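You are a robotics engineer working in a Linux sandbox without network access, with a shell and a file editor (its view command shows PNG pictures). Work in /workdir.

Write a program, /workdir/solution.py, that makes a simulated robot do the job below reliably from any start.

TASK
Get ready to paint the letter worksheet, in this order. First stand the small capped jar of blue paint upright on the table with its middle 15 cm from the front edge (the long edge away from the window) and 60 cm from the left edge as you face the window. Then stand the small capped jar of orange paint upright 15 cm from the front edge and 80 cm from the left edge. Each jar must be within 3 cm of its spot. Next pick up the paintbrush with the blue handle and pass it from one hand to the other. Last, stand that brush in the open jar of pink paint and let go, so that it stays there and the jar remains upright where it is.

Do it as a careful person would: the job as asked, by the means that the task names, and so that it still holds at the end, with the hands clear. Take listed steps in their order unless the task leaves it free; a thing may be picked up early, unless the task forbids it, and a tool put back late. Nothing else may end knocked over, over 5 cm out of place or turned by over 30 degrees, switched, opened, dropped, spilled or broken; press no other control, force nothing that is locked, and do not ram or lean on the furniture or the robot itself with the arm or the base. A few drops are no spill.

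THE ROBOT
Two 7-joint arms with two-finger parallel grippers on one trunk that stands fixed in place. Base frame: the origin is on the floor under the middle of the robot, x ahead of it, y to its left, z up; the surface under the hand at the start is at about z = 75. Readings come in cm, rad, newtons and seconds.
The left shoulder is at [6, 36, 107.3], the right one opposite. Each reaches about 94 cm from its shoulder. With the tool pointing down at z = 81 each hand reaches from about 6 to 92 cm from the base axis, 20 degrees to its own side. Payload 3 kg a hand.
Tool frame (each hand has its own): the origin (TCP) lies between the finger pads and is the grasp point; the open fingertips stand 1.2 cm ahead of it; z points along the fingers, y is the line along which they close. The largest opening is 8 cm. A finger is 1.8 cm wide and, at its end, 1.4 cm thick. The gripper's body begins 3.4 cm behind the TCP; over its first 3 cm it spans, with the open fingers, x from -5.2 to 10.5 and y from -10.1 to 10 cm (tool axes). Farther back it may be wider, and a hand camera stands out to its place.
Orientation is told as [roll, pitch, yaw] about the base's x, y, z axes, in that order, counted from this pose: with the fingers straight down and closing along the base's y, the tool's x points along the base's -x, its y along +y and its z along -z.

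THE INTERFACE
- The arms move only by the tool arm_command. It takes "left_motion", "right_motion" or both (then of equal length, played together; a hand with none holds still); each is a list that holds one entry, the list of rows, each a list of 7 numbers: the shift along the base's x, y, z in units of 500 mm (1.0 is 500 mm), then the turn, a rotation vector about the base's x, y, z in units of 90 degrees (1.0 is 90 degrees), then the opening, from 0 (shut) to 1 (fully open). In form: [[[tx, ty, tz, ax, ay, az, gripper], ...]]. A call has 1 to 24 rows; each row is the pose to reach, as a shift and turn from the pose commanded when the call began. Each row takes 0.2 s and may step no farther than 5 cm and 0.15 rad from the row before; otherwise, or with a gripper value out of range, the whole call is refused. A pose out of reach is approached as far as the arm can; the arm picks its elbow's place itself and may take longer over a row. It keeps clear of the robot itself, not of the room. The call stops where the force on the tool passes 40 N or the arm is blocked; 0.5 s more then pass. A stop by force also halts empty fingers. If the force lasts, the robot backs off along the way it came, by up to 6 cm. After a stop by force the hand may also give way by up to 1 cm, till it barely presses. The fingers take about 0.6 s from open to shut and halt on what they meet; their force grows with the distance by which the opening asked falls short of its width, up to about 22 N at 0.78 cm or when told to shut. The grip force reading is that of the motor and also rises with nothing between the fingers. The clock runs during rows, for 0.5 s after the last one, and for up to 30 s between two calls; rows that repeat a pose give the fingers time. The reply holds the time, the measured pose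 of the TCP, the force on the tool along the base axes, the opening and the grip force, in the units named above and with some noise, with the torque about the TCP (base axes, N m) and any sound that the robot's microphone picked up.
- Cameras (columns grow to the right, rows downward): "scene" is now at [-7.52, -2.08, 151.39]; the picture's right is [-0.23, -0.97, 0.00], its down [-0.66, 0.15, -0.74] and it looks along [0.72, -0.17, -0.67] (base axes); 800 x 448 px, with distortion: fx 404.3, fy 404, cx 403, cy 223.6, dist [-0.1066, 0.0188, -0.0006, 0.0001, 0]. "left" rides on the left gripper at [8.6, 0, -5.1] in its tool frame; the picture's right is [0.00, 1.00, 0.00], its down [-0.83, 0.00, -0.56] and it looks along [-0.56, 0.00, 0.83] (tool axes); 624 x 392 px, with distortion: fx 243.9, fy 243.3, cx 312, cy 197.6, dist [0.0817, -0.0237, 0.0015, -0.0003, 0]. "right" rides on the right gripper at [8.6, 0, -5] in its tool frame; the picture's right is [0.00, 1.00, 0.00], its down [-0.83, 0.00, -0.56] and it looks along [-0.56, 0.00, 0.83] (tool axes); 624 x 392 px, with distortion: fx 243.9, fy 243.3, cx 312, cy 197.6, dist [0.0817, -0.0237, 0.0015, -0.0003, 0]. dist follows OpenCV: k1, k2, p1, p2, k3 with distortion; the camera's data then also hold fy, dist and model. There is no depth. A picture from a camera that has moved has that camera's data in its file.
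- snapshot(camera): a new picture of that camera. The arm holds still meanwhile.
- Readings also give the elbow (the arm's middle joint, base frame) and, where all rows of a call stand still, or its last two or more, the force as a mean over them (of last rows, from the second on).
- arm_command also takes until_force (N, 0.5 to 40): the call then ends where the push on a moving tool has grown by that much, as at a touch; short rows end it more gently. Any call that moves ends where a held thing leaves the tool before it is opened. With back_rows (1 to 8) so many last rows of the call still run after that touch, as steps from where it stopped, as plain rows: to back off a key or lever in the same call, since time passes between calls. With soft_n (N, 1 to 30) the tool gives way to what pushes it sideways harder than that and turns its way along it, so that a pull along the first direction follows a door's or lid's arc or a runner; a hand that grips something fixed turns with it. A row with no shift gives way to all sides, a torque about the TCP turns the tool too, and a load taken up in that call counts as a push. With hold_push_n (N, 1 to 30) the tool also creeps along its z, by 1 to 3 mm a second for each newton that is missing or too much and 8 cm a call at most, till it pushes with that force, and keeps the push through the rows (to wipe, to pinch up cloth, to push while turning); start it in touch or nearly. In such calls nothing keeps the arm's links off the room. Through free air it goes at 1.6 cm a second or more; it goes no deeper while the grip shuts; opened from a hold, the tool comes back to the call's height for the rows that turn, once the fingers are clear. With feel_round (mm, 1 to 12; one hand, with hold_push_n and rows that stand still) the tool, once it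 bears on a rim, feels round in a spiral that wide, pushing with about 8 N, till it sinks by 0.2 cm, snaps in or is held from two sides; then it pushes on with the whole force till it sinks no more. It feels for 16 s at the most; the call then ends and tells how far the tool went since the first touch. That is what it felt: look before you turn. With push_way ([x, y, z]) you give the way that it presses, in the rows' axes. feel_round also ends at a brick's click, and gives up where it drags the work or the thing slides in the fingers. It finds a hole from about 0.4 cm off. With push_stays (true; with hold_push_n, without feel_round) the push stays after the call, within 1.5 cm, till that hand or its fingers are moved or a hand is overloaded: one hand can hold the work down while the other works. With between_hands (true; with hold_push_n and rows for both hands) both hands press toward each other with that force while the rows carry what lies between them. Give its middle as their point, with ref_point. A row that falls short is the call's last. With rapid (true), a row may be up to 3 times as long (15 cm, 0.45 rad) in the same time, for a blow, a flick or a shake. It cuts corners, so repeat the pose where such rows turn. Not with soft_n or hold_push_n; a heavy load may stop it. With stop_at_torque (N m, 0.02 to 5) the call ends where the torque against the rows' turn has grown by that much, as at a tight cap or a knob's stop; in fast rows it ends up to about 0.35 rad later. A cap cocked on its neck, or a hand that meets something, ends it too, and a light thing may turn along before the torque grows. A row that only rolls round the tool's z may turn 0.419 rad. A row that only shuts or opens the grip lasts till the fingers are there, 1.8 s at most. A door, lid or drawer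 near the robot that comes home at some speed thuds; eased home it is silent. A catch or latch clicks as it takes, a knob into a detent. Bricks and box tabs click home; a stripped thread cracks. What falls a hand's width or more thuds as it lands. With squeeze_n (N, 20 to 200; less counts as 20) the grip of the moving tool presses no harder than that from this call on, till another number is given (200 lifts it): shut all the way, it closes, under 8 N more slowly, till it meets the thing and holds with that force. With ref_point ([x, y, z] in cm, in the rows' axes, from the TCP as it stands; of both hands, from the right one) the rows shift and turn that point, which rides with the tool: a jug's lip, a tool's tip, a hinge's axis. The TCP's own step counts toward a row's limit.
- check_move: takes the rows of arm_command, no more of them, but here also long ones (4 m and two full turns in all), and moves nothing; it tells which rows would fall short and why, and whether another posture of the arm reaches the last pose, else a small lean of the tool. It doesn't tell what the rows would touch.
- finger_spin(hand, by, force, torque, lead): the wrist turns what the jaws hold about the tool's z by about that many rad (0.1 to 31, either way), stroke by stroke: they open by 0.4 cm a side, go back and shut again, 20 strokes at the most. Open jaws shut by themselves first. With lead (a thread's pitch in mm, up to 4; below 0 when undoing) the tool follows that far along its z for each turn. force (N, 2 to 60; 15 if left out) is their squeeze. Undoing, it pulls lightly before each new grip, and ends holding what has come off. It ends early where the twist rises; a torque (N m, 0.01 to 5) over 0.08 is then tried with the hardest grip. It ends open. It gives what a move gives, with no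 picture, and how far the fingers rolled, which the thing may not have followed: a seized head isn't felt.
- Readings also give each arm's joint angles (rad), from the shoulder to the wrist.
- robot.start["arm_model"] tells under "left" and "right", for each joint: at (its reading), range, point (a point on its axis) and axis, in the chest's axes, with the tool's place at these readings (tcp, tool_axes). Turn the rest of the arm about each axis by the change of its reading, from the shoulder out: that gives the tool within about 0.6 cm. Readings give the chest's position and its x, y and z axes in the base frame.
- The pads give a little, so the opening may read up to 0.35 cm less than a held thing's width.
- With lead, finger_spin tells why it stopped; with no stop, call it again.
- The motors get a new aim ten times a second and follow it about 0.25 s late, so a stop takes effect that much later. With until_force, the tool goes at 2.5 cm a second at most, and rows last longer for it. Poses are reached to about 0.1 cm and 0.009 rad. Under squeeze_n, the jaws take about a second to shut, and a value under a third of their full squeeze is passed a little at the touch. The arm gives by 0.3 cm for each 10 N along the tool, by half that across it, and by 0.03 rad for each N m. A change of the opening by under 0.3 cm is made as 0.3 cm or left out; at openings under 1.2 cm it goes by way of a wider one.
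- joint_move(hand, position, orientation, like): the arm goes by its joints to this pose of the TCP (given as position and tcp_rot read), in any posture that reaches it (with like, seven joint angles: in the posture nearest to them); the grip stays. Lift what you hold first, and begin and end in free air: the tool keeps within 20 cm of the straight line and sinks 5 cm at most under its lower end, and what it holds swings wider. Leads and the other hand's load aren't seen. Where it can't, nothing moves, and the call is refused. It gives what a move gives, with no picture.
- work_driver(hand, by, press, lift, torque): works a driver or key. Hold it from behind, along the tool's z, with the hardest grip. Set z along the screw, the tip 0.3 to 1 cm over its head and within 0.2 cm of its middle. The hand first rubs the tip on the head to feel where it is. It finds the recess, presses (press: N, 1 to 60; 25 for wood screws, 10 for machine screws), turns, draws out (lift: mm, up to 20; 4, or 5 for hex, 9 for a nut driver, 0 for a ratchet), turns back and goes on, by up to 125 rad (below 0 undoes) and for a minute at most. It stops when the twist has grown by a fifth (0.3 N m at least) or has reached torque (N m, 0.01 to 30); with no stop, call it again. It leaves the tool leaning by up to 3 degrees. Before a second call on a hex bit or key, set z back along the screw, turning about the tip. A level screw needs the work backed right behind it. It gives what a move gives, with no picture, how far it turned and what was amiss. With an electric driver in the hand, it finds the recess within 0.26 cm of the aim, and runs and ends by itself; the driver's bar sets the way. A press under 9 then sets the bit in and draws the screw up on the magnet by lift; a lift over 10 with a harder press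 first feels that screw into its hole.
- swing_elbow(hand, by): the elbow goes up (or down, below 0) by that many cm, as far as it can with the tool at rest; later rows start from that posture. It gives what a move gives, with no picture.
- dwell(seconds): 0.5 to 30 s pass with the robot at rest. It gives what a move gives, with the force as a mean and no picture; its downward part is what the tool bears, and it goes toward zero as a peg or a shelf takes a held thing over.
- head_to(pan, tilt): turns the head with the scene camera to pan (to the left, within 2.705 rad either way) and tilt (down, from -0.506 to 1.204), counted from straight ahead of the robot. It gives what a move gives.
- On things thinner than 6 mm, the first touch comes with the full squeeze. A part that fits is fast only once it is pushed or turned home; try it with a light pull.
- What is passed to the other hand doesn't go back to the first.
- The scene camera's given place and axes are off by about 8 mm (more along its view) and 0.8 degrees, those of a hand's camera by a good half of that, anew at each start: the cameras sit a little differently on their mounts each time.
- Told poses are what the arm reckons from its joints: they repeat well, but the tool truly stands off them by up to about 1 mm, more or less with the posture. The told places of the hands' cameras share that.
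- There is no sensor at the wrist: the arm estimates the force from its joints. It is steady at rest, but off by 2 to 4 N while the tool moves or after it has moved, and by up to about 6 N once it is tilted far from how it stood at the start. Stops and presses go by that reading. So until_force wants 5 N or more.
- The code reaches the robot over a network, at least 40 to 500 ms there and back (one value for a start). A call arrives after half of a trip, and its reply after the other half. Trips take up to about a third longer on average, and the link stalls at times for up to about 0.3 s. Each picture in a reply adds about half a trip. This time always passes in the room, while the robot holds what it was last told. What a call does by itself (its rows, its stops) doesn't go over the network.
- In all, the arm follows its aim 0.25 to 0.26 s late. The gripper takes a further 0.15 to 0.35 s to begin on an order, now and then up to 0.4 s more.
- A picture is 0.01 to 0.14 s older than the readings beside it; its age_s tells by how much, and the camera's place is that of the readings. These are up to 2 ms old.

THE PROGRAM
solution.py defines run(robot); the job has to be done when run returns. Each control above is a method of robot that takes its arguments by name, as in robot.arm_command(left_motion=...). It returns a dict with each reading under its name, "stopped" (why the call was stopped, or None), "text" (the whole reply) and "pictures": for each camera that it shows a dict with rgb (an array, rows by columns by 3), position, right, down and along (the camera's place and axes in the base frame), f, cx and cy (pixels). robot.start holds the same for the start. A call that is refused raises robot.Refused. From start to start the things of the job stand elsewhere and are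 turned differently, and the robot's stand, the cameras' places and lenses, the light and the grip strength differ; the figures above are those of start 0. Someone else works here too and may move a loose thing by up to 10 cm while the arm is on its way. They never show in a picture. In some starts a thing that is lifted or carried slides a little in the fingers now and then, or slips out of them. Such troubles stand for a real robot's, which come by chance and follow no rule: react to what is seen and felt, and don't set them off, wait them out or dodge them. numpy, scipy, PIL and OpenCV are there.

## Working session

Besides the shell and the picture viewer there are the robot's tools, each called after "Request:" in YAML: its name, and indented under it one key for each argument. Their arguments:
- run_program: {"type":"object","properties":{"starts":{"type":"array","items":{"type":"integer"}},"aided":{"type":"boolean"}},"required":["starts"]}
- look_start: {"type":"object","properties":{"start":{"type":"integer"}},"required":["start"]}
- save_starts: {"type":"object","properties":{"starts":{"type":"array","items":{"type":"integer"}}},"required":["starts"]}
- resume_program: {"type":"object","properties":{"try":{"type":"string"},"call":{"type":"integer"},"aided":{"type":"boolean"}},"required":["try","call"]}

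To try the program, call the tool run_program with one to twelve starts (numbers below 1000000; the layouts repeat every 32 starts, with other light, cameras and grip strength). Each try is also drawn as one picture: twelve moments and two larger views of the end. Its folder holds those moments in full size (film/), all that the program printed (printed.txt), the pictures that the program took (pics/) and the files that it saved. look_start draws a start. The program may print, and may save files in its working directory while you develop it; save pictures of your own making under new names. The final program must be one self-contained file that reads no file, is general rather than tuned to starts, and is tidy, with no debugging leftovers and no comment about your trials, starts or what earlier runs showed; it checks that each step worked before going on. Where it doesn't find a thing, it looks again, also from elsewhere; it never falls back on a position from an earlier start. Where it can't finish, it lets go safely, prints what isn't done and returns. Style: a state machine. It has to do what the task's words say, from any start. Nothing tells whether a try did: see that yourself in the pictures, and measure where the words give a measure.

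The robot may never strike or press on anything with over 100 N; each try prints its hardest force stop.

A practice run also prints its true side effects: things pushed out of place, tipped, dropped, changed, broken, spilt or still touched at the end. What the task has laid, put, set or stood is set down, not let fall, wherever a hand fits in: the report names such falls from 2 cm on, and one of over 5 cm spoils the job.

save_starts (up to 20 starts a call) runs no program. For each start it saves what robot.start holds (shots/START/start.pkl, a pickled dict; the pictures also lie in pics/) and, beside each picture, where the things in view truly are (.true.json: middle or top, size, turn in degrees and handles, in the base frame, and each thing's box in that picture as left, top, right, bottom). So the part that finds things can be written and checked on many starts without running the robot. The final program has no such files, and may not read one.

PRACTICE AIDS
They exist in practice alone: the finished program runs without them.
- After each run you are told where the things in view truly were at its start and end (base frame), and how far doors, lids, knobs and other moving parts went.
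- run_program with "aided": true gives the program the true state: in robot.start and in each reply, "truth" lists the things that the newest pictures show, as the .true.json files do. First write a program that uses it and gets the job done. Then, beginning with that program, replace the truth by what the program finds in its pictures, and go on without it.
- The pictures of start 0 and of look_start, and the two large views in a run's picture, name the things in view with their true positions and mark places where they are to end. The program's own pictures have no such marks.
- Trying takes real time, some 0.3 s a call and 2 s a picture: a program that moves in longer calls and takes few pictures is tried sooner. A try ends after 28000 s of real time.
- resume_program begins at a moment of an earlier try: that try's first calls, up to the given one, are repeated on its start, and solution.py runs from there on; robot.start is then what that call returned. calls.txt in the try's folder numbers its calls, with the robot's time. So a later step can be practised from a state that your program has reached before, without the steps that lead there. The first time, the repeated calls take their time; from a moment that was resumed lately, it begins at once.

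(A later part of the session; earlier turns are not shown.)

```bash
sed -n 900,1412p /workdir/solution.py
```

```text
                if isinstance(setback, Slipped):
                    self.last_seen[setback.thing] = setback.place
                self.trouble = setback
                self.setbacks[self.step] += 1
                state = self.recover if self.setbacks[self.step] <= PATIENCE else self.give_up

    @property
    def step(self):
        return next((step for step, done in self.done.items() if not done), None)

    @property
    def colour(self):
        return self.step.split()[0]

    # Moving about and searching.

    def rise(self, hand):
        if hand.place[2] < self.table + HOVER - 1:
            hand.move(level(hand.place, self.table + HOVER), pace=0.6)

    def park(self, hand):
        if np.linalg.norm(hand.place - PARK[hand.name]) > 1:
            self.rise(hand)
            hand.move(PARK[hand.name], tool_axes(0.0), opening=None if hand.load else FULL_GAP)

    def make_way(self, hand):
        self.park(self.right if hand is self.left else self.left)

    def watch(self, hand, target, turn, height=HOVER):
        """A view from over the target, or from as near as the arm gets, turned from the arm's line."""
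        place = level(target, self.table + height)
        axes = tool_axes(hand.bearing(place) + turn)
        place -= 2.0 * heading(hand.bearing(place) + turn)
        place -= max(hand.stretch(place, axes) - hand.STRETCH + 1, 0) * 1.05 * heading(hand.bearing(place))
        self.rise(hand)
        hand.move(place, axes, opening=None if hand.load else FULL_GAP, pace=0.7 if hand.load else 1.0)
        return hand.look()

    def leads(self, hand, thing, glimpse):
        """Places where a thing may be: where it was last, then wherever wider views show it."""
        last = [self.last_seen[thing]] if thing in self.last_seen else []
        yield from last
        for turn in (0.0, 1.5 * SIDE[hand.name]):
            for target in last + LOOKOUTS:
                lead = glimpse(self.watch(hand, target, turn, 24.0))
                if lead is not None:
                    yield lead

    def locate(self, hand, thing, glimpse, measure, height=HOVER):
        """Find a thing and measure it in close views from several sides. Returns the result and those views."""
        self.make_way(hand)
        for target in self.leads(hand, thing, glimpse):
            views, sighted = [], False
            for turn in CLOSE_LOOKS:
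                views = views[-2:] + [self.watch(hand, target, SIDE[hand.name] * turn, height)]
                found = measure(views, target)
                if found is not None:
                    return found, views
                lead = glimpse(views[-1])
                if lead is not None:
                    target, sighted = lead, True
                elif len(views) > 1 and not sighted:
                    break
        self.last_seen.pop(thing, None)
        raise Setback(f"the {thing} is not to be found")

    def glimpse_cap(self, view, colour):
        return find_cap(view, colour, level(view.place, self.table + JAR_HEIGHT), (80, 80))

    def glimpse_jar(self, view):
        cap = self.glimpse_cap(view, self.colour)
        if cap is not None:
            return cap
        jar = find_lying_jar([view], self.colour, level(view.place, self.table + JAR_RADIUS), (80, 80))
        return None if jar is None else jar.middle

    def glimpse_mouth(self, view):
        return find_mouth(view, level(view.place, self.table + MOUTH_HEIGHT), (72, 72))

    def glimpse_brush(self, view):
        handle = trace_handle(view, Plane(level(MIDDLE, self.table + 0.3), (76, 110), 0.1))
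        return None if handle is None else (2 * handle.neck + handle.end) / 3

    def map_obstacles(self, views, ends, radius):
        glass = find_glass(self.views + views, level(np.mean(ends, axis=0), self.table + GLASS_HEIGHT), (54, 54))
        self.obstacles = Obstacles(views, glass, self.table, ends, radius)

    def choose_grasp(self, hand, grasps):
        """Take the grasp with the most room, at the least cost, that is in reach and has not failed
        before, and bring the hand over it."""
        def poses(grasp):
            return [(grasp.place, grasp.axes)] + ([] if grasp.turned is None else [(grasp.place + UP, grasp.turned)])

        def merit(grasp):
            outline = gripper_outline(grasp.opening)
            room = min(self.obstacles.room(place + outline @ axes.T) for place, axes in poses(grasp))
            failures = sum(max(1 - apart(grasp.place, old.place) / 2.5, 0) for old in self.failed_grasps
                           if np.trace(grasp.axes.T @ old.axes) > 2.8)
            return min(room, 0.7) - grasp.cost - 0.4 * failures
        grasps = [grasp for grasp in grasps if all(hand.reaches(*pose) for pose in poses(grasp))]
        if not grasps:
            raise Setback(f"no grasp is in the {hand.name} hand's reach")
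        self.grasp = max(grasps, key=merit)
        place, axes, opening = self.grasp[:3]
        hand.move(level(place, max(self.table + HOVER, place[2] + 8)), axes, opening=opening)
        return self.grasp

    def descend(self, hand, place, step, leeway=0.3):
        """Feel down to a place on the way to the grasp."""
        if hand.feel(place - hand.place, step) and hand.place[2] > place[2] + leeway:
            self.failed_grasps.append(self.grasp)
            raise Setback(f"the {hand.name} hand met something on the way down")

    def take(self, hand, thing, least, most):
        """Shut the fingers, check by their gap that they hold the thing, and lift it clear of the jars."""
        hand.grip(0.0)
        if not least < hand.gap < most:
            self.failed_grasps.append(self.grasp)
            hand.grip(self.grasp.opening)
            raise Setback(f"the {hand.name} hand's fingers did not close on the {thing}")
        hand.load = thing
        self.set_down.discard(thing)
        hand.move(hand.place + LIFT * UP, pace=0.3)

    def measure_held(self, holder, watcher, by_end=False):
        """Look with one hand at how the other one holds the brush."""
        expected = in_room(holder, self.held)
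        brush = find_brush_near(watcher.look(), expected, holder.axes[:, 1], by_end)
        if brush is None or np.linalg.norm(np.cross(brush.tip - holder.place, brush.way)) > 2.0:
            raise Setback(f"the brush doesn't show in the {holder.name} hand")
        self.held = in_hand(holder, brush)
        return in_room(holder, self.held)

    # The states.

    def choose(self):
        return {"survey": self.survey, "blue jar": self.find_jar, "orange jar": self.find_jar,
                "pass": self.find_brush, "brush in jar": self.find_brush, "check": self.check_all,
                None: self.finish}[self.step]

    def survey(self):
        """Look over the table, fit the cameras' mounts, and find the edges, the spots and the things."""
        shift = self.setbacks["survey"] * np.array([-1.5, 1.0, 0.5])
        for hand in self.link.hands:
            self.make_way(hand)
            for place, yaw, tilt in SURVEY[hand.name]:
                hand.move(place + shift, tool_axes(yaw, tilt), opening=FULL_GAP)
                self.views.append(hand.look())
        self.views = self.views[-18:]
        fit = calibrate(self.views, MIDDLE)
        if fit is None:
            raise Setback("the views of the table don't agree")
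        errors, self.table = fit
        self.left.mount_error, self.right.mount_error = errors["left"], errors["right"]
        edges = [find_edge(self.views, self.table, -X, (48, 10), 45),
                 find_edge(self.views, self.table, Y, (55, 58), 25)]
        if None in edges or abs(edges[0].normal @ edges[1].normal) > 0.08:
            raise Setback("the table's front and left edges don't both show")
        normals, offsets = np.array([edge.normal[:2] for edge in edges]), np.array([edge.offset for edge in edges])
        self.spots = {colour: level(np.linalg.solve(normals, offsets + distances), self.table)
                      for colour, distances in SPOTS.items()}
        glimpses = {"blue jar": lambda view: self.glimpse_cap(view, "blue"),
                    "orange jar": lambda view: self.glimpse_cap(view, "orange"),
                    "pink jar": self.glimpse_mouth, "brush": self.glimpse_brush}
        for thing, glimpse in glimpses.items():
            leads = list(itertools.islice((lead for lead in map(glimpse, self.views[::-1]) if lead is not None), 3))
            if leads:
                self.last_seen[thing] = np.median(leads, axis=0)
        plane = Plane(level(MIDDLE, self.table + 0.3), (76, 110), 0.1)
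        handles = [handle for handle in (trace_handle(view, plane) for view in self.views[-7:]) if handle]
        if handles:
            neck, end = min(handles, key=lambda handle: abs(apart(handle.neck, handle.end) - HANDLE_LENGTH))[:2]
            self.brush = Brush(neck - HEAD_LENGTH * unit(end - neck), unit(end - neck))
        self.done["survey"] = True
        return self.choose

    def find_jar(self):
        """Find the jar, wherever and however it is. This is also the check after setting it down."""
        self.jar, views = self.locate(self.left, self.step, self.glimpse_jar, lambda views, target: find_capped_jar(
            views, self.colour, level(target, self.table), (18, 18)))
        middle, axis = self.jar
        self.last_seen[self.step] = middle
        if axis[2] and self.step in self.set_down and apart(middle, self.spots[self.colour]) < SPOT_TOLERANCE:
            self.done[self.step] = True
            return self.choose
        self.map_obstacles(views, (middle - 0.5 * axis, middle + 0.5 * axis), JAR_RADIUS)
        return self.pick_jar if axis[2] else self.pick_lying_jar

    def pick_jar(self):
        hand, cap = self.left, level(self.jar.middle, self.table + JAR_HEIGHT)
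        bearing = hand.bearing(cap)
        grasp = self.choose_grasp(hand, [
            Grasp(level(cap, self.table + JAR_GRIP_HEIGHT), tool_axes(bearing + turn, leaning(bearing, lean)),
                  JAR_OPENING, 0.05 * abs(turn) + 3 * lean)
            for turn in np.arange(-3.3, 1.6, 0.15) for lean in (0.0, 0.12, 0.24)])
        self.descend(hand, grasp.place + 4 * UP, 0.5)
        now = find_cap(hand.look(), self.colour, cap, (24, 24))
        if now is None or apart(now, cap) > 0.4:
            self.last_seen[self.step] = cap if now is None else now
            raise Setback(f"the {self.step} is no longer where it was")
        self.descend(hand, grasp.place, 0.25)
        self.delivery = self.set_down_jar
        self.take(hand, self.step, 2 * JAR_RADIUS - 0.5, 2 * JAR_RADIUS + 0.4)
        return self.delivery

    def pick_lying_jar(self):
        """Grip a fallen jar from over its cap, to right it; where there is no room for that, from above."""
        hand, (middle, axis) = self.left, self.jar
        slanting = axes_from(-axis, -np.cos(PITCH_TO_LYING_JAR) * UP - np.sin(PITCH_TO_LYING_JAR) * axis)
        righting = Rotation.from_rotvec(RIGHTING_TURN * np.cross(axis, UP)).as_matrix()
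        grasps = [Grasp(middle + 0.5 * axis + 0.3 * UP, slanting, JAR_OPENING, 0.0, righting @ slanting)]
        by_sides, by_ends = (axis, JAR_OPENING), (np.cross(UP, axis), JAR_OPENING + 0.7)
        for side, (x, opening) in itertools.product((1, -1), (by_sides, by_ends)):
            grasps.append(Grasp(middle + 0.3 * UP, axes_from(side * x, -UP), opening, 0.4 + 2 * self.jar_moves))
        grasp = self.choose_grasp(hand, grasps)
        self.descend(hand, grasp.place + 4 * UP, 0.5)
        self.descend(hand, grasp.place, 0.2, leeway=0.5)
        self.delivery = self.move_lying_jar if grasp.turned is None else self.right_jar
        self.take(hand, self.step, 2 * JAR_RADIUS - 0.6, JAR_HEIGHT + 0.3)
        return self.delivery

    def move_lying_jar(self):
        """Lay the jar on its spot, where there is room, across the arm's line."""
        hand, spot = self.left, self.free_spot()
        turn = hand.bearing(spot) - np.pi / 2 - angle_of(self.jar.axis)
        hand.move(level(spot, self.grasp.place[2] + LIFT), tool_axes(yaw_and_tilt(self.grasp.axes)[0] + turn), pace=0.4)
        self.jar_moves += 1
        self.lower_jar(self.grasp.place[2])
        return self.find_jar

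    def right_jar(self):
        self.left.move(self.grasp.place + LIFT * UP, self.grasp.turned, pace=0.4)
        self.jar_moves = 0
        self.lower_jar(self.grasp.place[2] + 1.0)
        return self.find_jar

    def free_spot(self):
        """The jar's spot, or a point within its tolerance if the brush lies there."""
        spot = self.spots[self.colour]
        if self.brush is None:
            return spot
        along = np.clip((spot - self.brush.tip) @ self.brush.way, 0, BRUSH_LENGTH)
        away = level(spot - self.brush.tip - along * self.brush.way, 0.0)
        return spot + np.clip(JAR_RADIUS + 0.8 - np.linalg.norm(away), 0, SPOT_TOLERANCE - 0.2) * unit(away + 1e-6 * X)

    def lower_jar(self, height):
        """Lower the held jar till the table bears it, with the TCP at about this height, and let go."""
        hand = self.left
        self.last_seen[hand.load] = hand.place
        if hand.place[2] > height + 1.6:
            hand.feel(level(hand.place, height + 1.5) - hand.place, 0.25)
        if not hand.feel(level(hand.place, height - 1.0) - hand.place, 0.08):
            raise Setback("the jar did not meet the table")
        hand.grip(self.grasp.opening)
        hand.move(hand.place + 4 * UP, pace=0.3)

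    def set_down_jar(self):
        self.left.move(level(self.free_spot(), self.grasp.place[2] + LIFT), pace=0.4)
        self.lower_jar(self.grasp.place[2])
        self.set_down.add(self.step)
        return self.find_jar

    def find_brush(self):
        """Find the brush. If it fell after the pass, it stays with the left hand, and it may stand in a jar."""
        hand, height = (self.left, BRUSH_LENGTH) if self.done["pass"] else (self.right, HOVER)
        self.brush, views = self.locate(hand, "brush", self.glimpse_brush, lambda views, target: find_resting_brush(
            views, Plane(level(target, self.table + BRUSH_RADIUS), (40, 40), 0.07)), height)
        tip, way = self.brush
        self.last_seen["brush"] = tip + 9 * way
        self.map_obstacles(views, (tip, tip + BRUSH_LENGTH * way), BRUSH_RADIUS)
        return self.pick_brush

    def brush_grasps(self, hand):
        """Grasps across the handle that keep the gripper off the handle's end before the pass, and
        that keep it over the jars after the pass, when the brush will stand on its tip."""
        tip, way = self.brush
        flat = unit(level(way, 0.0))
        if hand is self.right:
            distances, best = np.arange(5.5, 11.1, 0.5), 7.5
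        else:
            distances, best = np.arange(10.0, 16.1, 0.75), 12.5
        for distance, side, pitch, (opening, offset) in itertools.product(
                distances, (1, -1), (0.0, 0.15, 0.3, 0.45, -0.15, -0.3),
                ((2.2, 0.0), (1.4, 0.0), (1.4, 0.15), (1.4, -0.15), (1.4, 0.28), (1.4, -0.28))):
            axes = axes_from(side * flat, side * np.sin(pitch) * flat - np.cos(pitch) * UP)
            point = tip + distance * way + offset * axes[:, 1]
            depth = min(0.5, point[2] - self.table) - 0.9 * abs(np.sin(pitch))
            place = point - (FINGER_REACH - depth / np.cos(pitch)) * axes[:, 2]
            body = (place + gripper_outline(0.0) @ axes.T - tip) @ way
            if body.max() < BRUSH_LENGTH - END_GRIP + 1.6 if hand is self.right else body.min() > JAR_HEIGHT + 1.0:
                overhang = max((BRUSH_LENGTH - distance) * way[2] - 3.0, 0)
                cost = 0.03 * abs(distance - best) + 0.1 * abs(offset) + 0.8 * abs(pitch) + 0.3 * overhang
                yield Grasp(place, axes, opening, cost + 0.05 * (side * SIDE[hand.name] < 0))

    def pick_brush(self):
        hand, (tip, way) = self.left if self.done["pass"] else self.right, self.brush
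        place, axes = self.choose_grasp(hand, self.brush_grasps(hand))[:2]
        self.descend(hand, place + 7 * UP, 0.5)
        now = find_brush_near(hand.look(), self.brush, UP)
        aside = None if now is None else (now.tip - tip + ((place - tip) @ way) * (now.way - way)) @ axes[:, 1]
        if now is None or apart(now.tip, tip) > 1.0 or abs(aside) > 0.3:
            raise Setback("the brush is no longer where it was")
        place = place + aside * axes[:, 1]
        on_table = (place + gripper_outline(0.0) @ axes.T)[:, 2].min() < self.table + 0.05
        self.descend(hand, place + 1.3 * UP, 0.3)
        self.descend(hand, place - 0.3 * on_table * UP, 0.08, leeway=0.8 if on_table else 0.3)
        self.held = in_hand(hand, self.brush)
        self.take(hand, "brush", EMPTY_GAP, 0.8)
        self.rise(hand)
        return self.find_pink_jar if self.done["pass"] else self.pass_brush

    def hold_out(self, hand, azimuth, slope):
        """Hold the brush over the handover place, its handle pointing to the azimuth and up by `slope`."""
        way = np.cos(slope) * heading(azimuth) + np.sin(slope) * UP
        options = [aligned(self.held.way, way, heading(azimuth + side * np.pi / 2)) for side in (1, -1)]
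        hand.move(level(HANDOVER, self.table + HOVER + 1), min(options, key=lambda axes: axes[2, 2]), pace=0.7)

    def pass_brush(self):
        """The right hand holds the handle up toward the left, which comes along it onto its end."""
        giver, taker = self.right, self.left
        azimuth = HANDOVER_AZIMUTH + 0.15 * np.sin(2.0 * self.setbacks["pass"])
        self.hold_out(giver, azimuth, np.arccos(self.held.way[2]) / 2)
        brush = in_room(giver, self.held)

        def approach(ahead, aside=0.0, **options):
            axes = axes_from(heading(azimuth + np.pi / 2), -brush.way)
            taker.move(brush.tip + (BRUSH_LENGTH + ahead) * brush.way + aside * axes[:, 0], axes, **options)

        approach(7.0, 3.0, opening=3.2)
        brush = self.measure_held(giver, taker, by_end=True)
        approach(3.0)
        brush = self.measure_held(giver, taker, by_end=True)
        approach(1.8, pace=0.4)
        taker.feel(brush.tip + (BRUSH_LENGTH - END_GRIP) * brush.way - taker.place, 0.4)
        taker.grip(0.0)
        if not EMPTY_GAP < taker.gap < 0.8:
            taker.grip(3.2)
            raise Setback("the left fingers did not close on the handle")
        taker.load, self.held = "brush", in_hand(taker, brush)
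        giver.grip(3.0)
        self.done["pass"] = True
        giver.move(giver.place - 12 * giver.axes[:, 2], opening=FULL_GAP, pace=0.5)
        self.measure_held(taker, giver)
        return self.find_pink_jar

    def find_pink_jar(self):
        """Look for the pink jar's mouth past the brush, which hangs clear of the things on the table."""
        hand = self.left
        self.park(self.right)
        height = np.linalg.norm(self.held.tip) + 11.0

        def sight(target, turn):
            target = level(target, 0.0)
            if self.crosswise:
                target -= 4.0 * heading(hand.bearing(target) + turn + np.pi / 2)
            return self.glimpse_mouth(self.watch(hand, target, turn, height))

        last = [self.last_seen["pink jar"]] if "pink jar" in self.last_seen else []
        for turn, target in itertools.product((0.0, -1.0), last + LOOKOUTS[:3]):
            mouth = sight(target, turn)
            if mouth is not None and apart(mouth, target) > 2:
                mouth = sight(mouth, turn)
            if mouth is not None:
                self.last_seen["pink jar"] = mouth
                return self.aim_brush
        raise Setback("the pink jar is not to be found")

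    @property
    def crosswise(self):
        return self.held.way[2] > -0.9

    def brush_axes(self, slant):
        """Tool axes that hold the brush bristles down and slanting: toward the shoulder if it lies along
        the fingers, away from the hand if it lies across them."""
        mouth = self.last_seen["pink jar"]
        azimuth = self.left.bearing(mouth) + (-1.1 if self.crosswise else np.pi)
        way = np.cos(slant) * UP + np.sin(slant) * heading(azimuth)
        options = [aligned(self.held.way, way, heading(azimuth + side * np.pi / 2)) for side in (-1, 1)]
        return min(options, key=lambda axes: axes[2, 2]) if self.crosswise else options[0]

    def bring_tip(self, height, pace):
        """Bring the brush's tip over the mouth, by `height` along the line on which it goes in."""
        axes = self.brush_axes(ENTRY_SLANT)
        self.left.move(self.last_seen["pink jar"] + axes @ (height * self.held.way - self.held.tip), axes, pace=pace)

    def face_mouth(self, turn):
        """Bring the right camera to where it sees the pink jar and the brush's slant from the side."""
        mouth = self.last_seen["pink jar"]
        azimuth = self.left.bearing(mouth) + (1.15 if self.crosswise else np.pi / 2) + turn
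        lookout = mouth - 30 * heading(azimuth) + 18 * UP
        self.right.move(lookout, tool_axes(azimuth, leaning(azimuth, 0.52)), CAMERA_OFFSET)

    def check_mouth(self, tolerance):
        """Check that the pink jar still stands where it was seen, with each camera that has it in view."""
        mouth = self.last_seen["pink jar"]
        if not self.crosswise:
            now = find_mouth(self.left.look(), mouth, (24, 24))
            if now is not None:
                self.last_seen["pink jar"] = now
                if apart(now, mouth) < tolerance:
                    return
        if (self.crosswise or now is None) and shows_pink_jar(self.right.look(), mouth):
            return
        raise Setback("the pink jar is no longer where it was")

    def aim_brush(self):
        """Hold the brush over the mouth, and measure it there with the right camera from the side."""
        self.bring_tip(4.5, 0.7)
        self.face_mouth(-0.1 * (self.setbacks[self.step] % 3))
        self.measure_held(self.left, self.right)
        self.check_mouth(1.5)
        return self.insert_brush

    def insert_brush(self):
        hand, mouth = self.left, self.last_seen["pink jar"]
        self.bring_tip(1.5, 0.4)
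        way = in_room(hand, self.held).way
        if not (hand.feel(-3.8 * way, 0.16) or hand.feel(-2.4 * way, 0.1)):
            raise Setback("the brush met no bottom")
        tip, way = self.measure_held(hand, self.right)
        if tip[2] > self.table + 2.3 or apart(tip + (mouth[2] - tip[2]) / way[2] * way, mouth) > MOUTH_RADIUS:
            raise Setback("the brush did not go into the jar")
        self.held = in_hand(hand, Brush(tip + (self.table + JAR_FLOOR - tip[2]) / way[2] * way, way))
        self.check_mouth(0.7)
        return self.lean_brush

    def lean_brush(self):
        """Lean the brush nearly as it will rest. Left to topple onto the rim, it may lever itself out."""
        hand, axes = self.left, self.brush_axes(RESTING_SLANT)
        way = axes @ self.held.way
        at_rim = self.last_seen["pink jar"] + (MOUTH_RADIUS - 0.35) * unit(level(way, 0.0))
        hand.move(at_rim - (MOUTH_HEIGHT - JAR_FLOOR - 0.1) / way[2] * way, axes, self.held.tip, pace=0.2)
        return self.release_brush

    def release_brush(self):
        self.left.grip(3.0)
        self.left.move(self.left.place - 7 * self.left.axes[:, 2], pace=0.4)
        return self.check_brush

    def check_brush(self):
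        """The right camera has to show the jar where it was, and the handle rising from its mouth."""
        mouth = self.last_seen["brush"] = self.last_seen["pink jar"]
        for turn in (0.0, -0.25):
            self.face_mouth(turn)
            if shows_standing_brush(self.right.look(), mouth):
                self.done["brush in jar"] = True
                return self.choose
        raise Setback("the brush does not stand in the jar")

    def check_all(self):
        """A last look at both spots, from well above the standing brush."""
        self.left.move(level(self.left.place, max(self.left.place[2], self.table + 24)), pace=0.6)
        self.park(self.right)
        middle = np.mean(list(self.spots.values()), axis=0)
        for colour, spot in self.spots.items():
            looks = ((middle, 0.0), (spot, -0.7), (spot, 0.9))
            views = (self.watch(self.left, target, turn, 22.0) for target, turn in looks)
            caps = (find_cap(view, colour, spot + JAR_HEIGHT * UP, (12, 12)) for view in views)
            if not any(cap is not None and apart(cap, spot) < SPOT_TOLERANCE + 0.3 for cap in caps):
                self.done[colour + " jar"] = False
                raise Setback(f"the {colour} jar is not on its spot")
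        self.done["check"] = True
        return self.choose

    def recover(self):
        """Get clear of things, and go on from what the hands hold."""
        left, right = self.left, self.right
        if left.load and right.load:
            left.grip(3.2)
        if isinstance(self.trouble, Stuck):
            self.trouble.hand.unwind()
        if left.load in ("blue jar", "orange jar"):
            left.move(level(left.place, max(left.place[2], self.grasp.place[2] + LIFT)), pace=0.3)
            return self.delivery
        if left.load:
            tip, way = in_room(left, self.held)
            left.move(left.place + max(self.table + 9 - tip[2], 0) * unit(way + 0.01 * UP), pace=0.4)
            return self.find_pink_jar
        if isinstance(self.trouble, Slipped) and self.step == "brush in jar" and "pink jar" in self.last_seen:
            if np.linalg.norm(in_room(left, self.held).tip - self.last_seen["pink jar"]) < 6:
                return self.release_brush
        if self.step == "pass" and apart(left.place, HANDOVER) < 25:
            left.move(left.place - 8 * left.axes[:, 2], pace=0.5)
            self.park(left)
        self.rise(left)
        self.rise(right)
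        return self.pass_brush if right.load else self.choose

    def put_down(self, hand):
        if hand.load == "brush":
            self.make_way(hand)
            self.hold_out(hand, HANDOVER_AZIMUTH, 0.0 if self.crosswise else 0.45)
            hand.feel(-(HOVER + 1) * UP, 0.2)
            hand.grip(2.2)
        elif hand.load:
            self.lower_jar(self.grasp.place[2])

    def give_up(self):
        for action, hand in itertools.product((self.put_down, self.park), self.link.hands):
            try:
                action(hand)
            except Setback as setback:
                print(f"give_up: {setback}")
        print("Not done:", ", ".join(step for step, done in self.done.items() if not done))

    def finish(self):
        for hand in self.link.hands:
            self.park(hand)
        print("The job is done.")


def run(robot):
    Job(robot).run()
```

Request:
run_program:
  starts: [100,101,102,103,104,105,106,107,108,109,110,111]

```text
start 100: the program ran to its end; ended at 358 s after 146 calls; force stops 0; side effects: none; picture: runs/025_start100/film.png
truly, at the start (base frame, cm): 
truly, at the end (base frame, cm): paint jar middle [44.2, 16.9, 76.8], turned -55.0 degrees; painting table top [70.0, 5.0, 75.0], turned -90.0 degrees; paint jar middle [44.2, -3.0, 76.8], turned 148.0 degrees; round brush middle [77.0, 10.6, 83.3], turned 105.0 degrees; paint jar middle [75.8, 14.7, 76.8], turned 26.0 degrees; number block middle [59.9, 48.0, 76.7], turned -93.0 degrees; number block middle [59.5, 54.2, 76.7], turned -78.0 degrees; number block middle [59.9, 60.4, 76.7], turned -95.0 degrees; crayon middle [63.0, 40.5, 75.4], turned 3.0 degrees; letter block middle [66.0, 48.6, 76.7], turned -86.0 degrees; crayon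 middle [63.6, 38.1, 75.4], turned -4.0 degrees; crayon middle [63.0, 35.7, 75.4], turned 2.0 degrees; shape worksheet middle [67.5, -45.0, 75.0], its own corners [[56.5, -30.5, 75.0], [57.5, -60.2, 75.0], [78.5, -59.5, 75.0], [77.5, -29.8, 75.0]], 100% lying open; letter block middle [66.4, 54.8, 76.7], turned -99.0 degrees; crayon middle [63.6, 33.3, 75.4], turned -2.0 degrees; letter block middle [66.0, 61.0, 76.7], turned -83.0 degrees
pick_brush: the right hand lost the brush
find_pink_jar: the left hand lost the brush
The job is done.

start 101: the program ran to its end; ended at 300 s after 112 calls; force stops 0; side effects: none; picture: runs/025_start101/film.png
truly, at the start (base frame, cm): 
truly, at the end (base frame, cm): paint jar middle [44.1, 11.9, 76.8], turned -56.0 degrees; painting table top [70.0, 0.0, 75.0], turned -90.0 degrees; paint jar middle [44.0, -8.1, 76.8], turned 148.0 degrees; round brush middle [70.5, 10.0, 83.2], turned -22.0 degrees; paint jar middle [74.1, 8.5, 76.8], turned -89.0 degrees; number block middle [59.5, 49.2, 76.7], turned -78.0 degrees; number block middle [59.9, 43.0, 76.7], turned -93.0 degrees; number block middle [59.9, 55.4, 76.7], turned -95.0 degrees; letter block middle [66.0, 43.6, 76.7], turned -86.0 degrees; letter block middle [66.4, 49.8, 76.7], turned -99.0 degrees; crayon middle [63.0, 35.5, 75.4], turned 3.0 degrees; letter block middle [66.0, 56.0, 76.7], turned -83.0 degrees; shape worksheet middle [67.5, -50.0, 75.0], its own corners [[56.5, -35.5, 75.0], [57.5, -65.2, 75.0], [78.5, -64.5, 75.0], [77.5, -34.8, 75.0]], 100% lying open; crayon middle [63.6, 33.1, 75.4], turned -4.0 degrees; crayon middle [63.0, 30.7, 75.4], turned 2.0 degrees; crayon middle [63.6, 28.3, 75.4], turned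 -2.0 degrees
The job is done.

start 102: the program ran to its end; ended at 312 s after 114 calls; force stops 0; side effects: none; picture: runs/025_start102/film.png
truly, at the start (base frame, cm): 
truly, at the end (base frame, cm): paint jar middle [49.0, 11.6, 76.8], turned -55.0 degrees; painting table top [75.0, 0.0, 75.0], turned -90.0 degrees; paint jar middle [49.0, -8.3, 76.8], turned 147.0 degrees; round brush middle [75.6, 9.8, 83.2], turned -21.0 degrees; paint jar middle [79.1, 8.3, 76.8], turned -91.0 degrees; number block middle [64.5, 49.2, 76.7], turned -78.0 degrees; number block middle [64.9, 43.0, 76.7], turned -93.0 degrees; number block middle [64.9, 55.4, 76.7], turned -95.0 degrees; letter block middle [71.0, 43.6, 76.7], turned -86.0 degrees; crayon middle [68.0, 35.5, 75.4], turned 3.0 degrees; letter block middle [71.4, 49.8, 76.7], turned -99.0 degrees; letter block middle [71.0, 56.0, 76.7], turned -83.0 degrees; shape worksheet middle [72.5, -50.0, 75.0], its own corners [[61.5, -35.5, 75.0], [62.5, -65.2, 75.0], [83.5, -64.5, 75.0], [82.5, -34.8, 75.0]], 100% lying open; crayon middle [68.6, 33.1, 75.4], turned -4.0 degrees; crayon middle [68.0, 30.7, 75.4], turned 2.0 degrees; crayon middle [68.6, 28.3, 75.4], turned -2.0 degrees
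The job is done.

start 103: the program ran to its end; ended at 317 s after 112 calls; force stops 0; side effects: none; picture: runs/025_start103/film.png
truly, at the start (base frame, cm): 
truly, at the end (base frame, cm): paint jar middle [44.0, 16.8, 76.8], turned -54.0 degrees; painting table top [70.0, 5.0, 75.0], turned -90.0 degrees; paint jar middle [44.0, -3.3, 76.8], turned 148.0 degrees; round brush middle [70.4, 14.8, 83.2], turned -18.0 degrees; paint jar middle [74.0, 13.6, 76.8], turned -91.0 degrees; number block middle [59.9, 48.0, 76.7], turned -93.0 degrees; number block middle [59.5, 54.2, 76.7], turned -78.0 degrees; number block middle [59.9, 60.4, 76.7], turned -95.0 degrees; crayon middle [63.0, 40.5, 75.4], turned 3.0 degrees; letter block middle [66.0, 48.6, 76.7], turned -86.0 degrees; crayon middle [63.6, 38.1, 75.4], turned -4.0 degrees; crayon middle [63.0, 35.7, 75.4], turned 2.0 degrees; shape worksheet middle [67.5, -45.0, 75.0], its own corners [[56.5, -30.5, 75.0], [57.5, -60.2, 75.0], [78.5, -59.5, 75.0], [77.5, -29.8, 75.0]], 100% lying open; letter block middle [66.4, 54.8, 76.7], turned -99.0 degrees; crayon middle [63.6, 33.3, 75.4], turned -2.0 degrees; letter block middle [66.0, 61.0, 76.7], turned -83.0 degrees
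The job is done.

start 104: the program ran to its end; ended at 311 s after 114 calls; force stops 0; side effects: none; picture: runs/025_start104/film.png
truly, at the start (base frame, cm): 
truly, at the end (base frame, cm): paint jar middle [39.2, 21.7, 76.8], turned -55.0 degrees; painting table top [65.0, 10.0, 75.0], turned -90.0 degrees; paint jar middle [39.1, 1.8, 76.8], turned 148.0 degrees; round brush middle [66.6, 19.7, 83.2], turned -15.0 degrees; paint jar middle [70.3, 18.8, 76.8], turned 84.0 degrees; number block middle [54.9, 53.0, 76.7], turned -93.0 degrees; number block middle [54.5, 59.2, 76.7], turned -78.0 degrees; crayon middle [58.0, 45.5, 75.4], turned 3.0 degrees; crayon middle [58.6, 43.1, 75.4], turned -4.0 degrees; crayon middle [58.0, 40.7, 75.4], turned 2.0 degrees; letter block middle [61.0, 53.6, 76.7], turned -86.0 degrees; crayon middle [58.6, 38.3, 75.4], turned -2.0 degrees; number block middle [54.9, 65.4, 76.7], turned -95.0 degrees; shape worksheet middle [62.5, -40.0, 75.0], its own corners [[51.5, -25.5, 75.0], [52.5, -55.2, 75.0], [73.5, -54.5, 75.0], [72.5, -24.8, 75.0]], 100% lying open; letter block middle [61.4, 59.8, 76.7], turned -99.0 degrees; jar cap middle [39.2, 21.7, 78.3], turned -55.0 degrees
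The job is done.

start 105: the program ran to its end; ended at 467 s after 182 calls; force stops 0; side effects: none; picture: runs/025_start105/film.png
truly, at the start (base frame, cm): 
truly, at the end (base frame, cm): paint jar middle [44.3, 16.8, 76.8], turned -160.0 degrees; painting table top [70.0, 5.0, 75.0], turned -90.0 degrees; paint jar middle [44.4, -3.2, 76.8], turned 148.0 degrees; round brush middle [74.7, 10.1, 83.2], turned 99.0 degrees; paint jar middle [73.9, 13.8, 76.8], turned -90.0 degrees; number block middle [59.9, 48.0, 76.7], turned -93.0 degrees; number block middle [59.5, 54.2, 76.7], turned -78.0 degrees; number block middle [59.9, 60.4, 76.7], turned -95.0 degrees; crayon middle [63.0, 40.5, 75.4], turned 3.0 degrees; letter block middle [66.0, 48.6, 76.7], turned -86.0 degrees; crayon middle [63.6, 38.1, 75.4], turned -4.0 degrees; crayon middle [63.0, 35.7, 75.4], turned 2.0 degrees; shape worksheet middle [67.5, -45.0, 75.0], its own corners [[56.5, -30.5, 75.0], [57.5, -60.2, 75.0], [78.5, -59.5, 75.0], [77.5, -29.8, 75.0]], 100% lying open; letter block middle [66.4, 54.8, 76.7], turned -99.0 degrees; crayon middle [63.6, 33.3, 75.4], turned -2.0 degrees; letter block middle [66.0, 61.0, 76.7], turned -83.0 degrees
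set_down_jar: the left hand lost the blue jar
find_pink_jar: the left hand lost the brush
The job is done.

start 106: the program ran to its end; ended at 281 s after 113 calls; force stops 0; side effects: none; picture: runs/025_start106/film.png
truly, at the start (base frame, cm): 
truly, at the end (base frame, cm): paint jar middle [44.4, 16.8, 76.8], turned -55.0 degrees; painting table top [70.0, 5.0, 75.0], turned -90.0 degrees; paint jar middle [44.5, -3.2, 76.8], turned 148.0 degrees; round brush middle [71.9, 12.9, 83.2], turned -19.0 degrees; paint jar middle [75.5, 11.7, 76.8], turned 12.0 degrees; number block middle [59.9, 48.0, 76.7], turned -93.0 degrees; number block middle [59.5, 54.2, 76.7], turned -78.0 degrees; number block middle [59.9, 60.4, 76.7], turned -95.0 degrees; crayon middle [63.0, 40.5, 75.4], turned 3.0 degrees; letter block middle [66.0, 48.6, 76.7], turned -86.0 degrees; crayon middle [63.6, 38.1, 75.4], turned -4.0 degrees; shape worksheet middle [67.5, -45.0, 75.0], its own corners [[56.5, -30.5, 75.0], [57.5, -60.2, 75.0], [78.5, -59.5, 75.0], [77.5, -29.8, 75.0]], 100% lying open; crayon middle [63.0, 35.7, 75.4], turned 2.0 degrees; letter block middle [66.4, 54.8, 76.7], turned -99.0 degrees; crayon middle [63.6, 33.3, 75.4], turned -2.0 degrees; letter block middle [66.0, 61.0, 76.7], turned -83.0 degrees
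The job is done.

start 107: the program ran to its end; ended at 306 s after 113 calls; force stops 0; side effects: none; picture: runs/025_start107/film.png
truly, at the start (base frame, cm): 
truly, at the end (base frame, cm): paint jar middle [44.4, 11.6, 76.8], turned -56.0 degrees; painting table top [70.0, 0.0, 75.0], turned -90.0 degrees; paint jar middle [44.2, -8.3, 76.8], turned 148.0 degrees; round brush middle [71.7, 8.5, 83.3], turned -22.0 degrees; paint jar middle [75.1, 7.0, 76.8], turned 176.0 degrees; number block middle [59.5, 49.2, 76.7], turned -78.0 degrees; number block middle [59.9, 43.0, 76.7], turned -93.0 degrees; number block middle [59.9, 55.4, 76.7], turned -95.0 degrees; letter block middle [66.0, 43.6, 76.7], turned -86.0 degrees; letter block middle [66.4, 49.8, 76.7], turned -99.0 degrees; crayon middle [63.0, 35.5, 75.4], turned 3.0 degrees; letter block middle [66.0, 56.0, 76.7], turned -83.0 degrees; shape worksheet middle [67.5, -50.0, 75.0], its own corners [[56.5, -35.5, 75.0], [57.5, -65.2, 75.0], [78.5, -64.5, 75.0], [77.5, -34.8, 75.0]], 100% lying open; crayon middle [63.6, 33.1, 75.4], turned -4.0 degrees; crayon middle [63.0, 30.7, 75.4], turned 2.0 degrees; crayon middle [63.6, 28.3, 75.4], turned -2.0 degrees
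The job is done.

start 108: the program ran to its end; ended at 320 s after 114 calls; force stops 0; side effects: none; picture: runs/025_start108/film.png
truly, at the start (base frame, cm): 
truly, at the end (base frame, cm): paint jar middle [49.2, 16.7, 76.8], turned -55.0 degrees; painting table top [75.0, 5.0, 75.0], turned -90.0 degrees; paint jar middle [49.0, -3.3, 76.8], turned 147.0 degrees; round brush middle [75.5, 14.7, 83.2], turned -17.0 degrees; paint jar middle [79.1, 13.6, 76.8], turned -90.0 degrees; number block middle [64.9, 48.0, 76.7], turned -93.0 degrees; number block middle [64.5, 54.2, 76.7], turned -78.0 degrees; number block middle [64.9, 60.4, 76.7], turned -95.0 degrees; crayon middle [68.0, 40.5, 75.4], turned 3.0 degrees; letter block middle [71.0, 48.6, 76.7], turned -86.0 degrees; crayon middle [68.6, 38.1, 75.4], turned -4.0 degrees; jar cap middle [49.2, 16.7, 78.3], turned -55.0 degrees; crayon middle [68.0, 35.7, 75.4], turned 2.0 degrees; shape worksheet middle [72.5, -45.0, 75.0], its own corners [[61.5, -30.5, 75.0], [62.5, -60.2, 75.0], [83.5, -59.5, 75.0], [82.5, -29.8, 75.0]], 100% lying open; letter block middle [71.4, 54.8, 76.7], turned -99.0 degrees; crayon middle [68.6, 33.3, 75.4], turned -2.0 degrees
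The job is done.

start 109: the program ran to its end; ended at 301 s after 113 calls; force stops 0; side effects: none; picture: runs/025_start109/film.png
truly, at the start (base frame, cm): 
truly, at the end (base frame, cm): paint jar middle [44.3, 21.7, 76.8], turned -55.0 degrees; painting table top [70.0, 10.0, 75.0], turned -90.0 degrees; paint jar middle [44.3, 1.7, 76.8], turned 148.0 degrees; round brush middle [71.6, 20.7, 83.2], turned -14.0 degrees; paint jar middle [75.3, 19.9, 76.8], turned -97.0 degrees; number block middle [59.9, 53.0, 76.7], turned -93.0 degrees; number block middle [59.5, 59.2, 76.7], turned -78.0 degrees; crayon middle [63.0, 45.5, 75.4], turned 3.0 degrees; jar cap middle [44.3, 21.7, 78.3], turned -55.0 degrees; crayon middle [63.6, 43.1, 75.4], turned -4.0 degrees; crayon middle [63.0, 40.7, 75.4], turned 2.0 degrees; number block middle [59.9, 65.4, 76.7], turned -95.0 degrees; crayon middle [63.6, 38.3, 75.4], turned -2.0 degrees; letter block middle [66.0, 53.6, 76.7], turned -86.0 degrees; shape worksheet middle [67.5, -40.0, 75.0], its own corners [[56.5, -25.5, 75.0], [57.5, -55.2, 75.0], [78.5, -54.5, 75.0], [77.5, -24.8, 75.0]], 100% lying open; letter block middle [66.4, 59.8, 76.7], turned -99.0 degrees
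The job is done.

start 110: the program ran to its end; ended at 279 s after 114 calls; force stops 0; side effects: none; picture: runs/025_start110/film.png
truly, at the start (base frame, cm): 
truly, at the end (base frame, cm): paint jar middle [39.3, 11.9, 76.8], turned -55.0 degrees; painting table top [65.0, 0.0, 75.0], turned -90.0 degrees; paint jar middle [39.4, -8.2, 76.8], turned 148.0 degrees; round brush middle [65.7, 10.1, 83.2], turned -24.0 degrees; paint jar middle [69.1, 8.4, 76.8], turned -90.0 degrees; number block middle [54.5, 49.2, 76.7], turned -78.0 degrees; number block middle [54.9, 43.0, 76.7], turned -93.0 degrees; number block middle [54.9, 55.4, 76.7], turned -95.0 degrees; letter block middle [61.0, 43.6, 76.7], turned -86.0 degrees; letter block middle [61.4, 49.8, 76.7], turned -99.0 degrees; letter block middle [61.0, 56.0, 76.7], turned -83.0 degrees; shape worksheet middle [62.5, -50.0, 75.0], its own corners [[51.5, -35.5, 75.0], [52.5, -65.2, 75.0], [73.5, -64.5, 75.0], [72.5, -34.8, 75.0]], 100% lying open; crayon middle [58.0, 35.5, 75.4], turned 3.0 degrees; crayon middle [58.6, 33.1, 75.4], turned -4.0 degrees; crayon middle [58.0, 30.7, 75.4], turned 2.0 degrees; crayon middle [58.6, 28.3, 75.4], turned -2.0 degrees
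The job is done.

start 111: the program ran to its end; ended at 268 s after 112 calls; force stops 0; side effects: none; picture: runs/025_start111/film.png
truly, at the start (base frame, cm): 
truly, at the end (base frame, cm): paint jar middle [44.2, 16.9, 76.8], turned -55.0 degrees; painting table top [70.0, 5.0, 75.0], turned -90.0 degrees; paint jar middle [44.2, -3.0, 76.8], turned 148.0 degrees; round brush middle [70.7, 14.8, 83.2], turned -18.0 degrees; paint jar middle [74.3, 13.6, 76.8], turned -90.0 degrees; number block middle [59.9, 48.0, 76.7], turned -93.0 degrees; number block middle [59.5, 54.2, 76.7], turned -78.0 degrees; number block middle [59.9, 60.4, 76.7], turned -95.0 degrees; crayon middle [63.0, 40.5, 75.4], turned 3.0 degrees; letter block middle [66.0, 48.6, 76.7], turned -86.0 degrees; crayon middle [63.6, 38.1, 75.4], turned -4.0 degrees; crayon middle [63.0, 35.7, 75.4], turned 2.0 degrees; shape worksheet middle [67.5, -45.0, 75.0], its own corners [[56.5, -30.5, 75.0], [57.5, -60.2, 75.0], [78.5, -59.5, 75.0], [77.5, -29.8, 75.0]], 100% lying open; letter block middle [66.4, 54.8, 76.7], turned -99.0 degrees; crayon middle [63.6, 33.3, 75.4], turned -2.0 degrees; letter block middle [66.0, 61.0, 76.7], turned -83.0 degrees
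The job is done.
```

View /workdir/runs/025_start105/film.png

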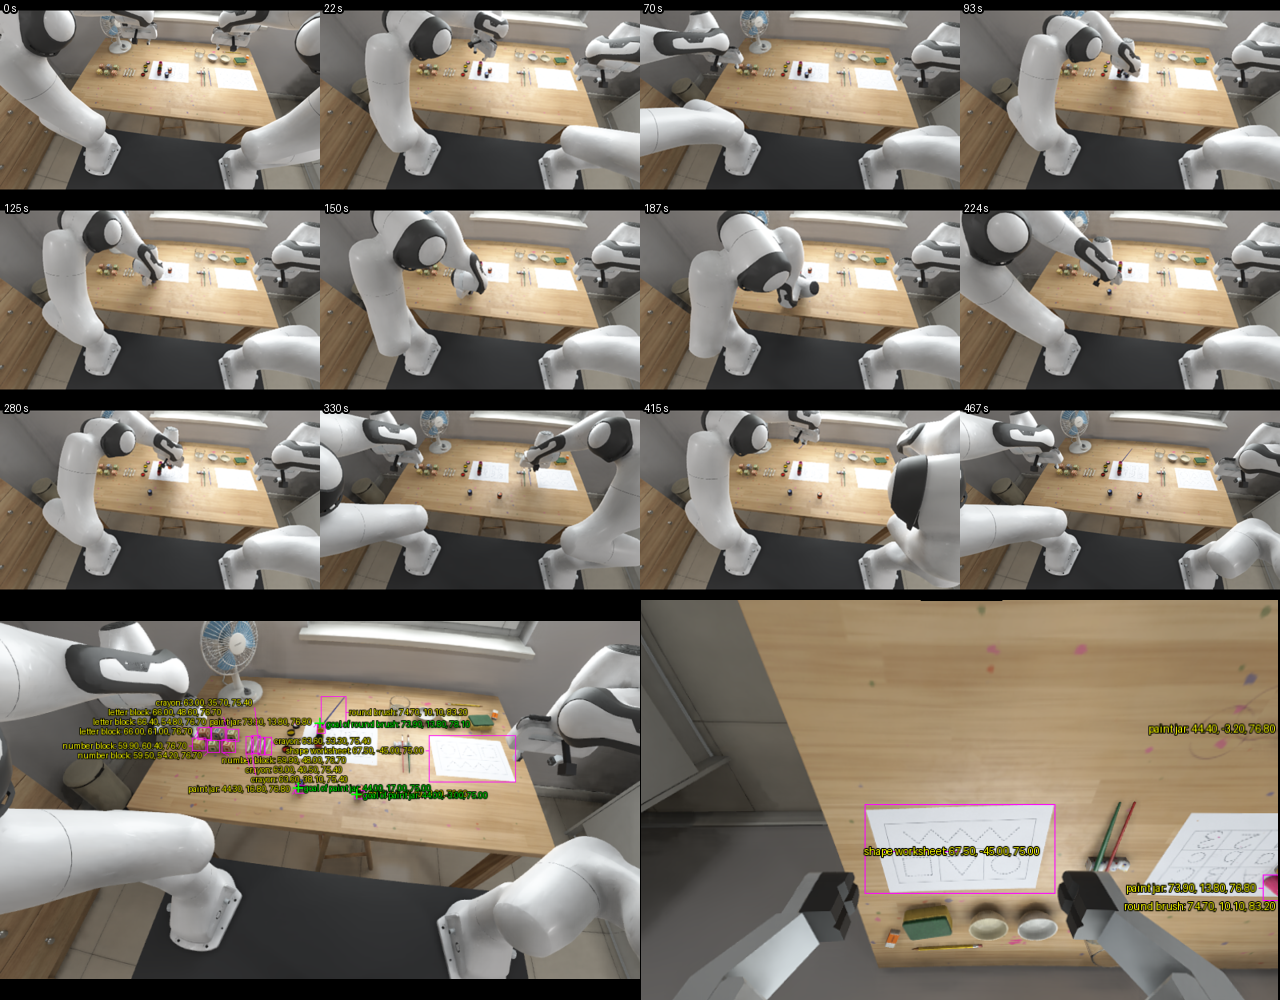

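```bash
cd /workdir; md5sum solution.py; cp solution.py dev/solution_final_candidate.py; ls runs/025_start105; cat runs/025_start105/printed.txt
```

```text
ceb52109e56f8365a5f2b131cd69f03d  solution.py
calls.txt
film
film.png
pics
printed.txt
solution.py
set_down_jar: the left hand lost the blue jar
find_pink_jar: the left hand lost the brush
The job is done.
```

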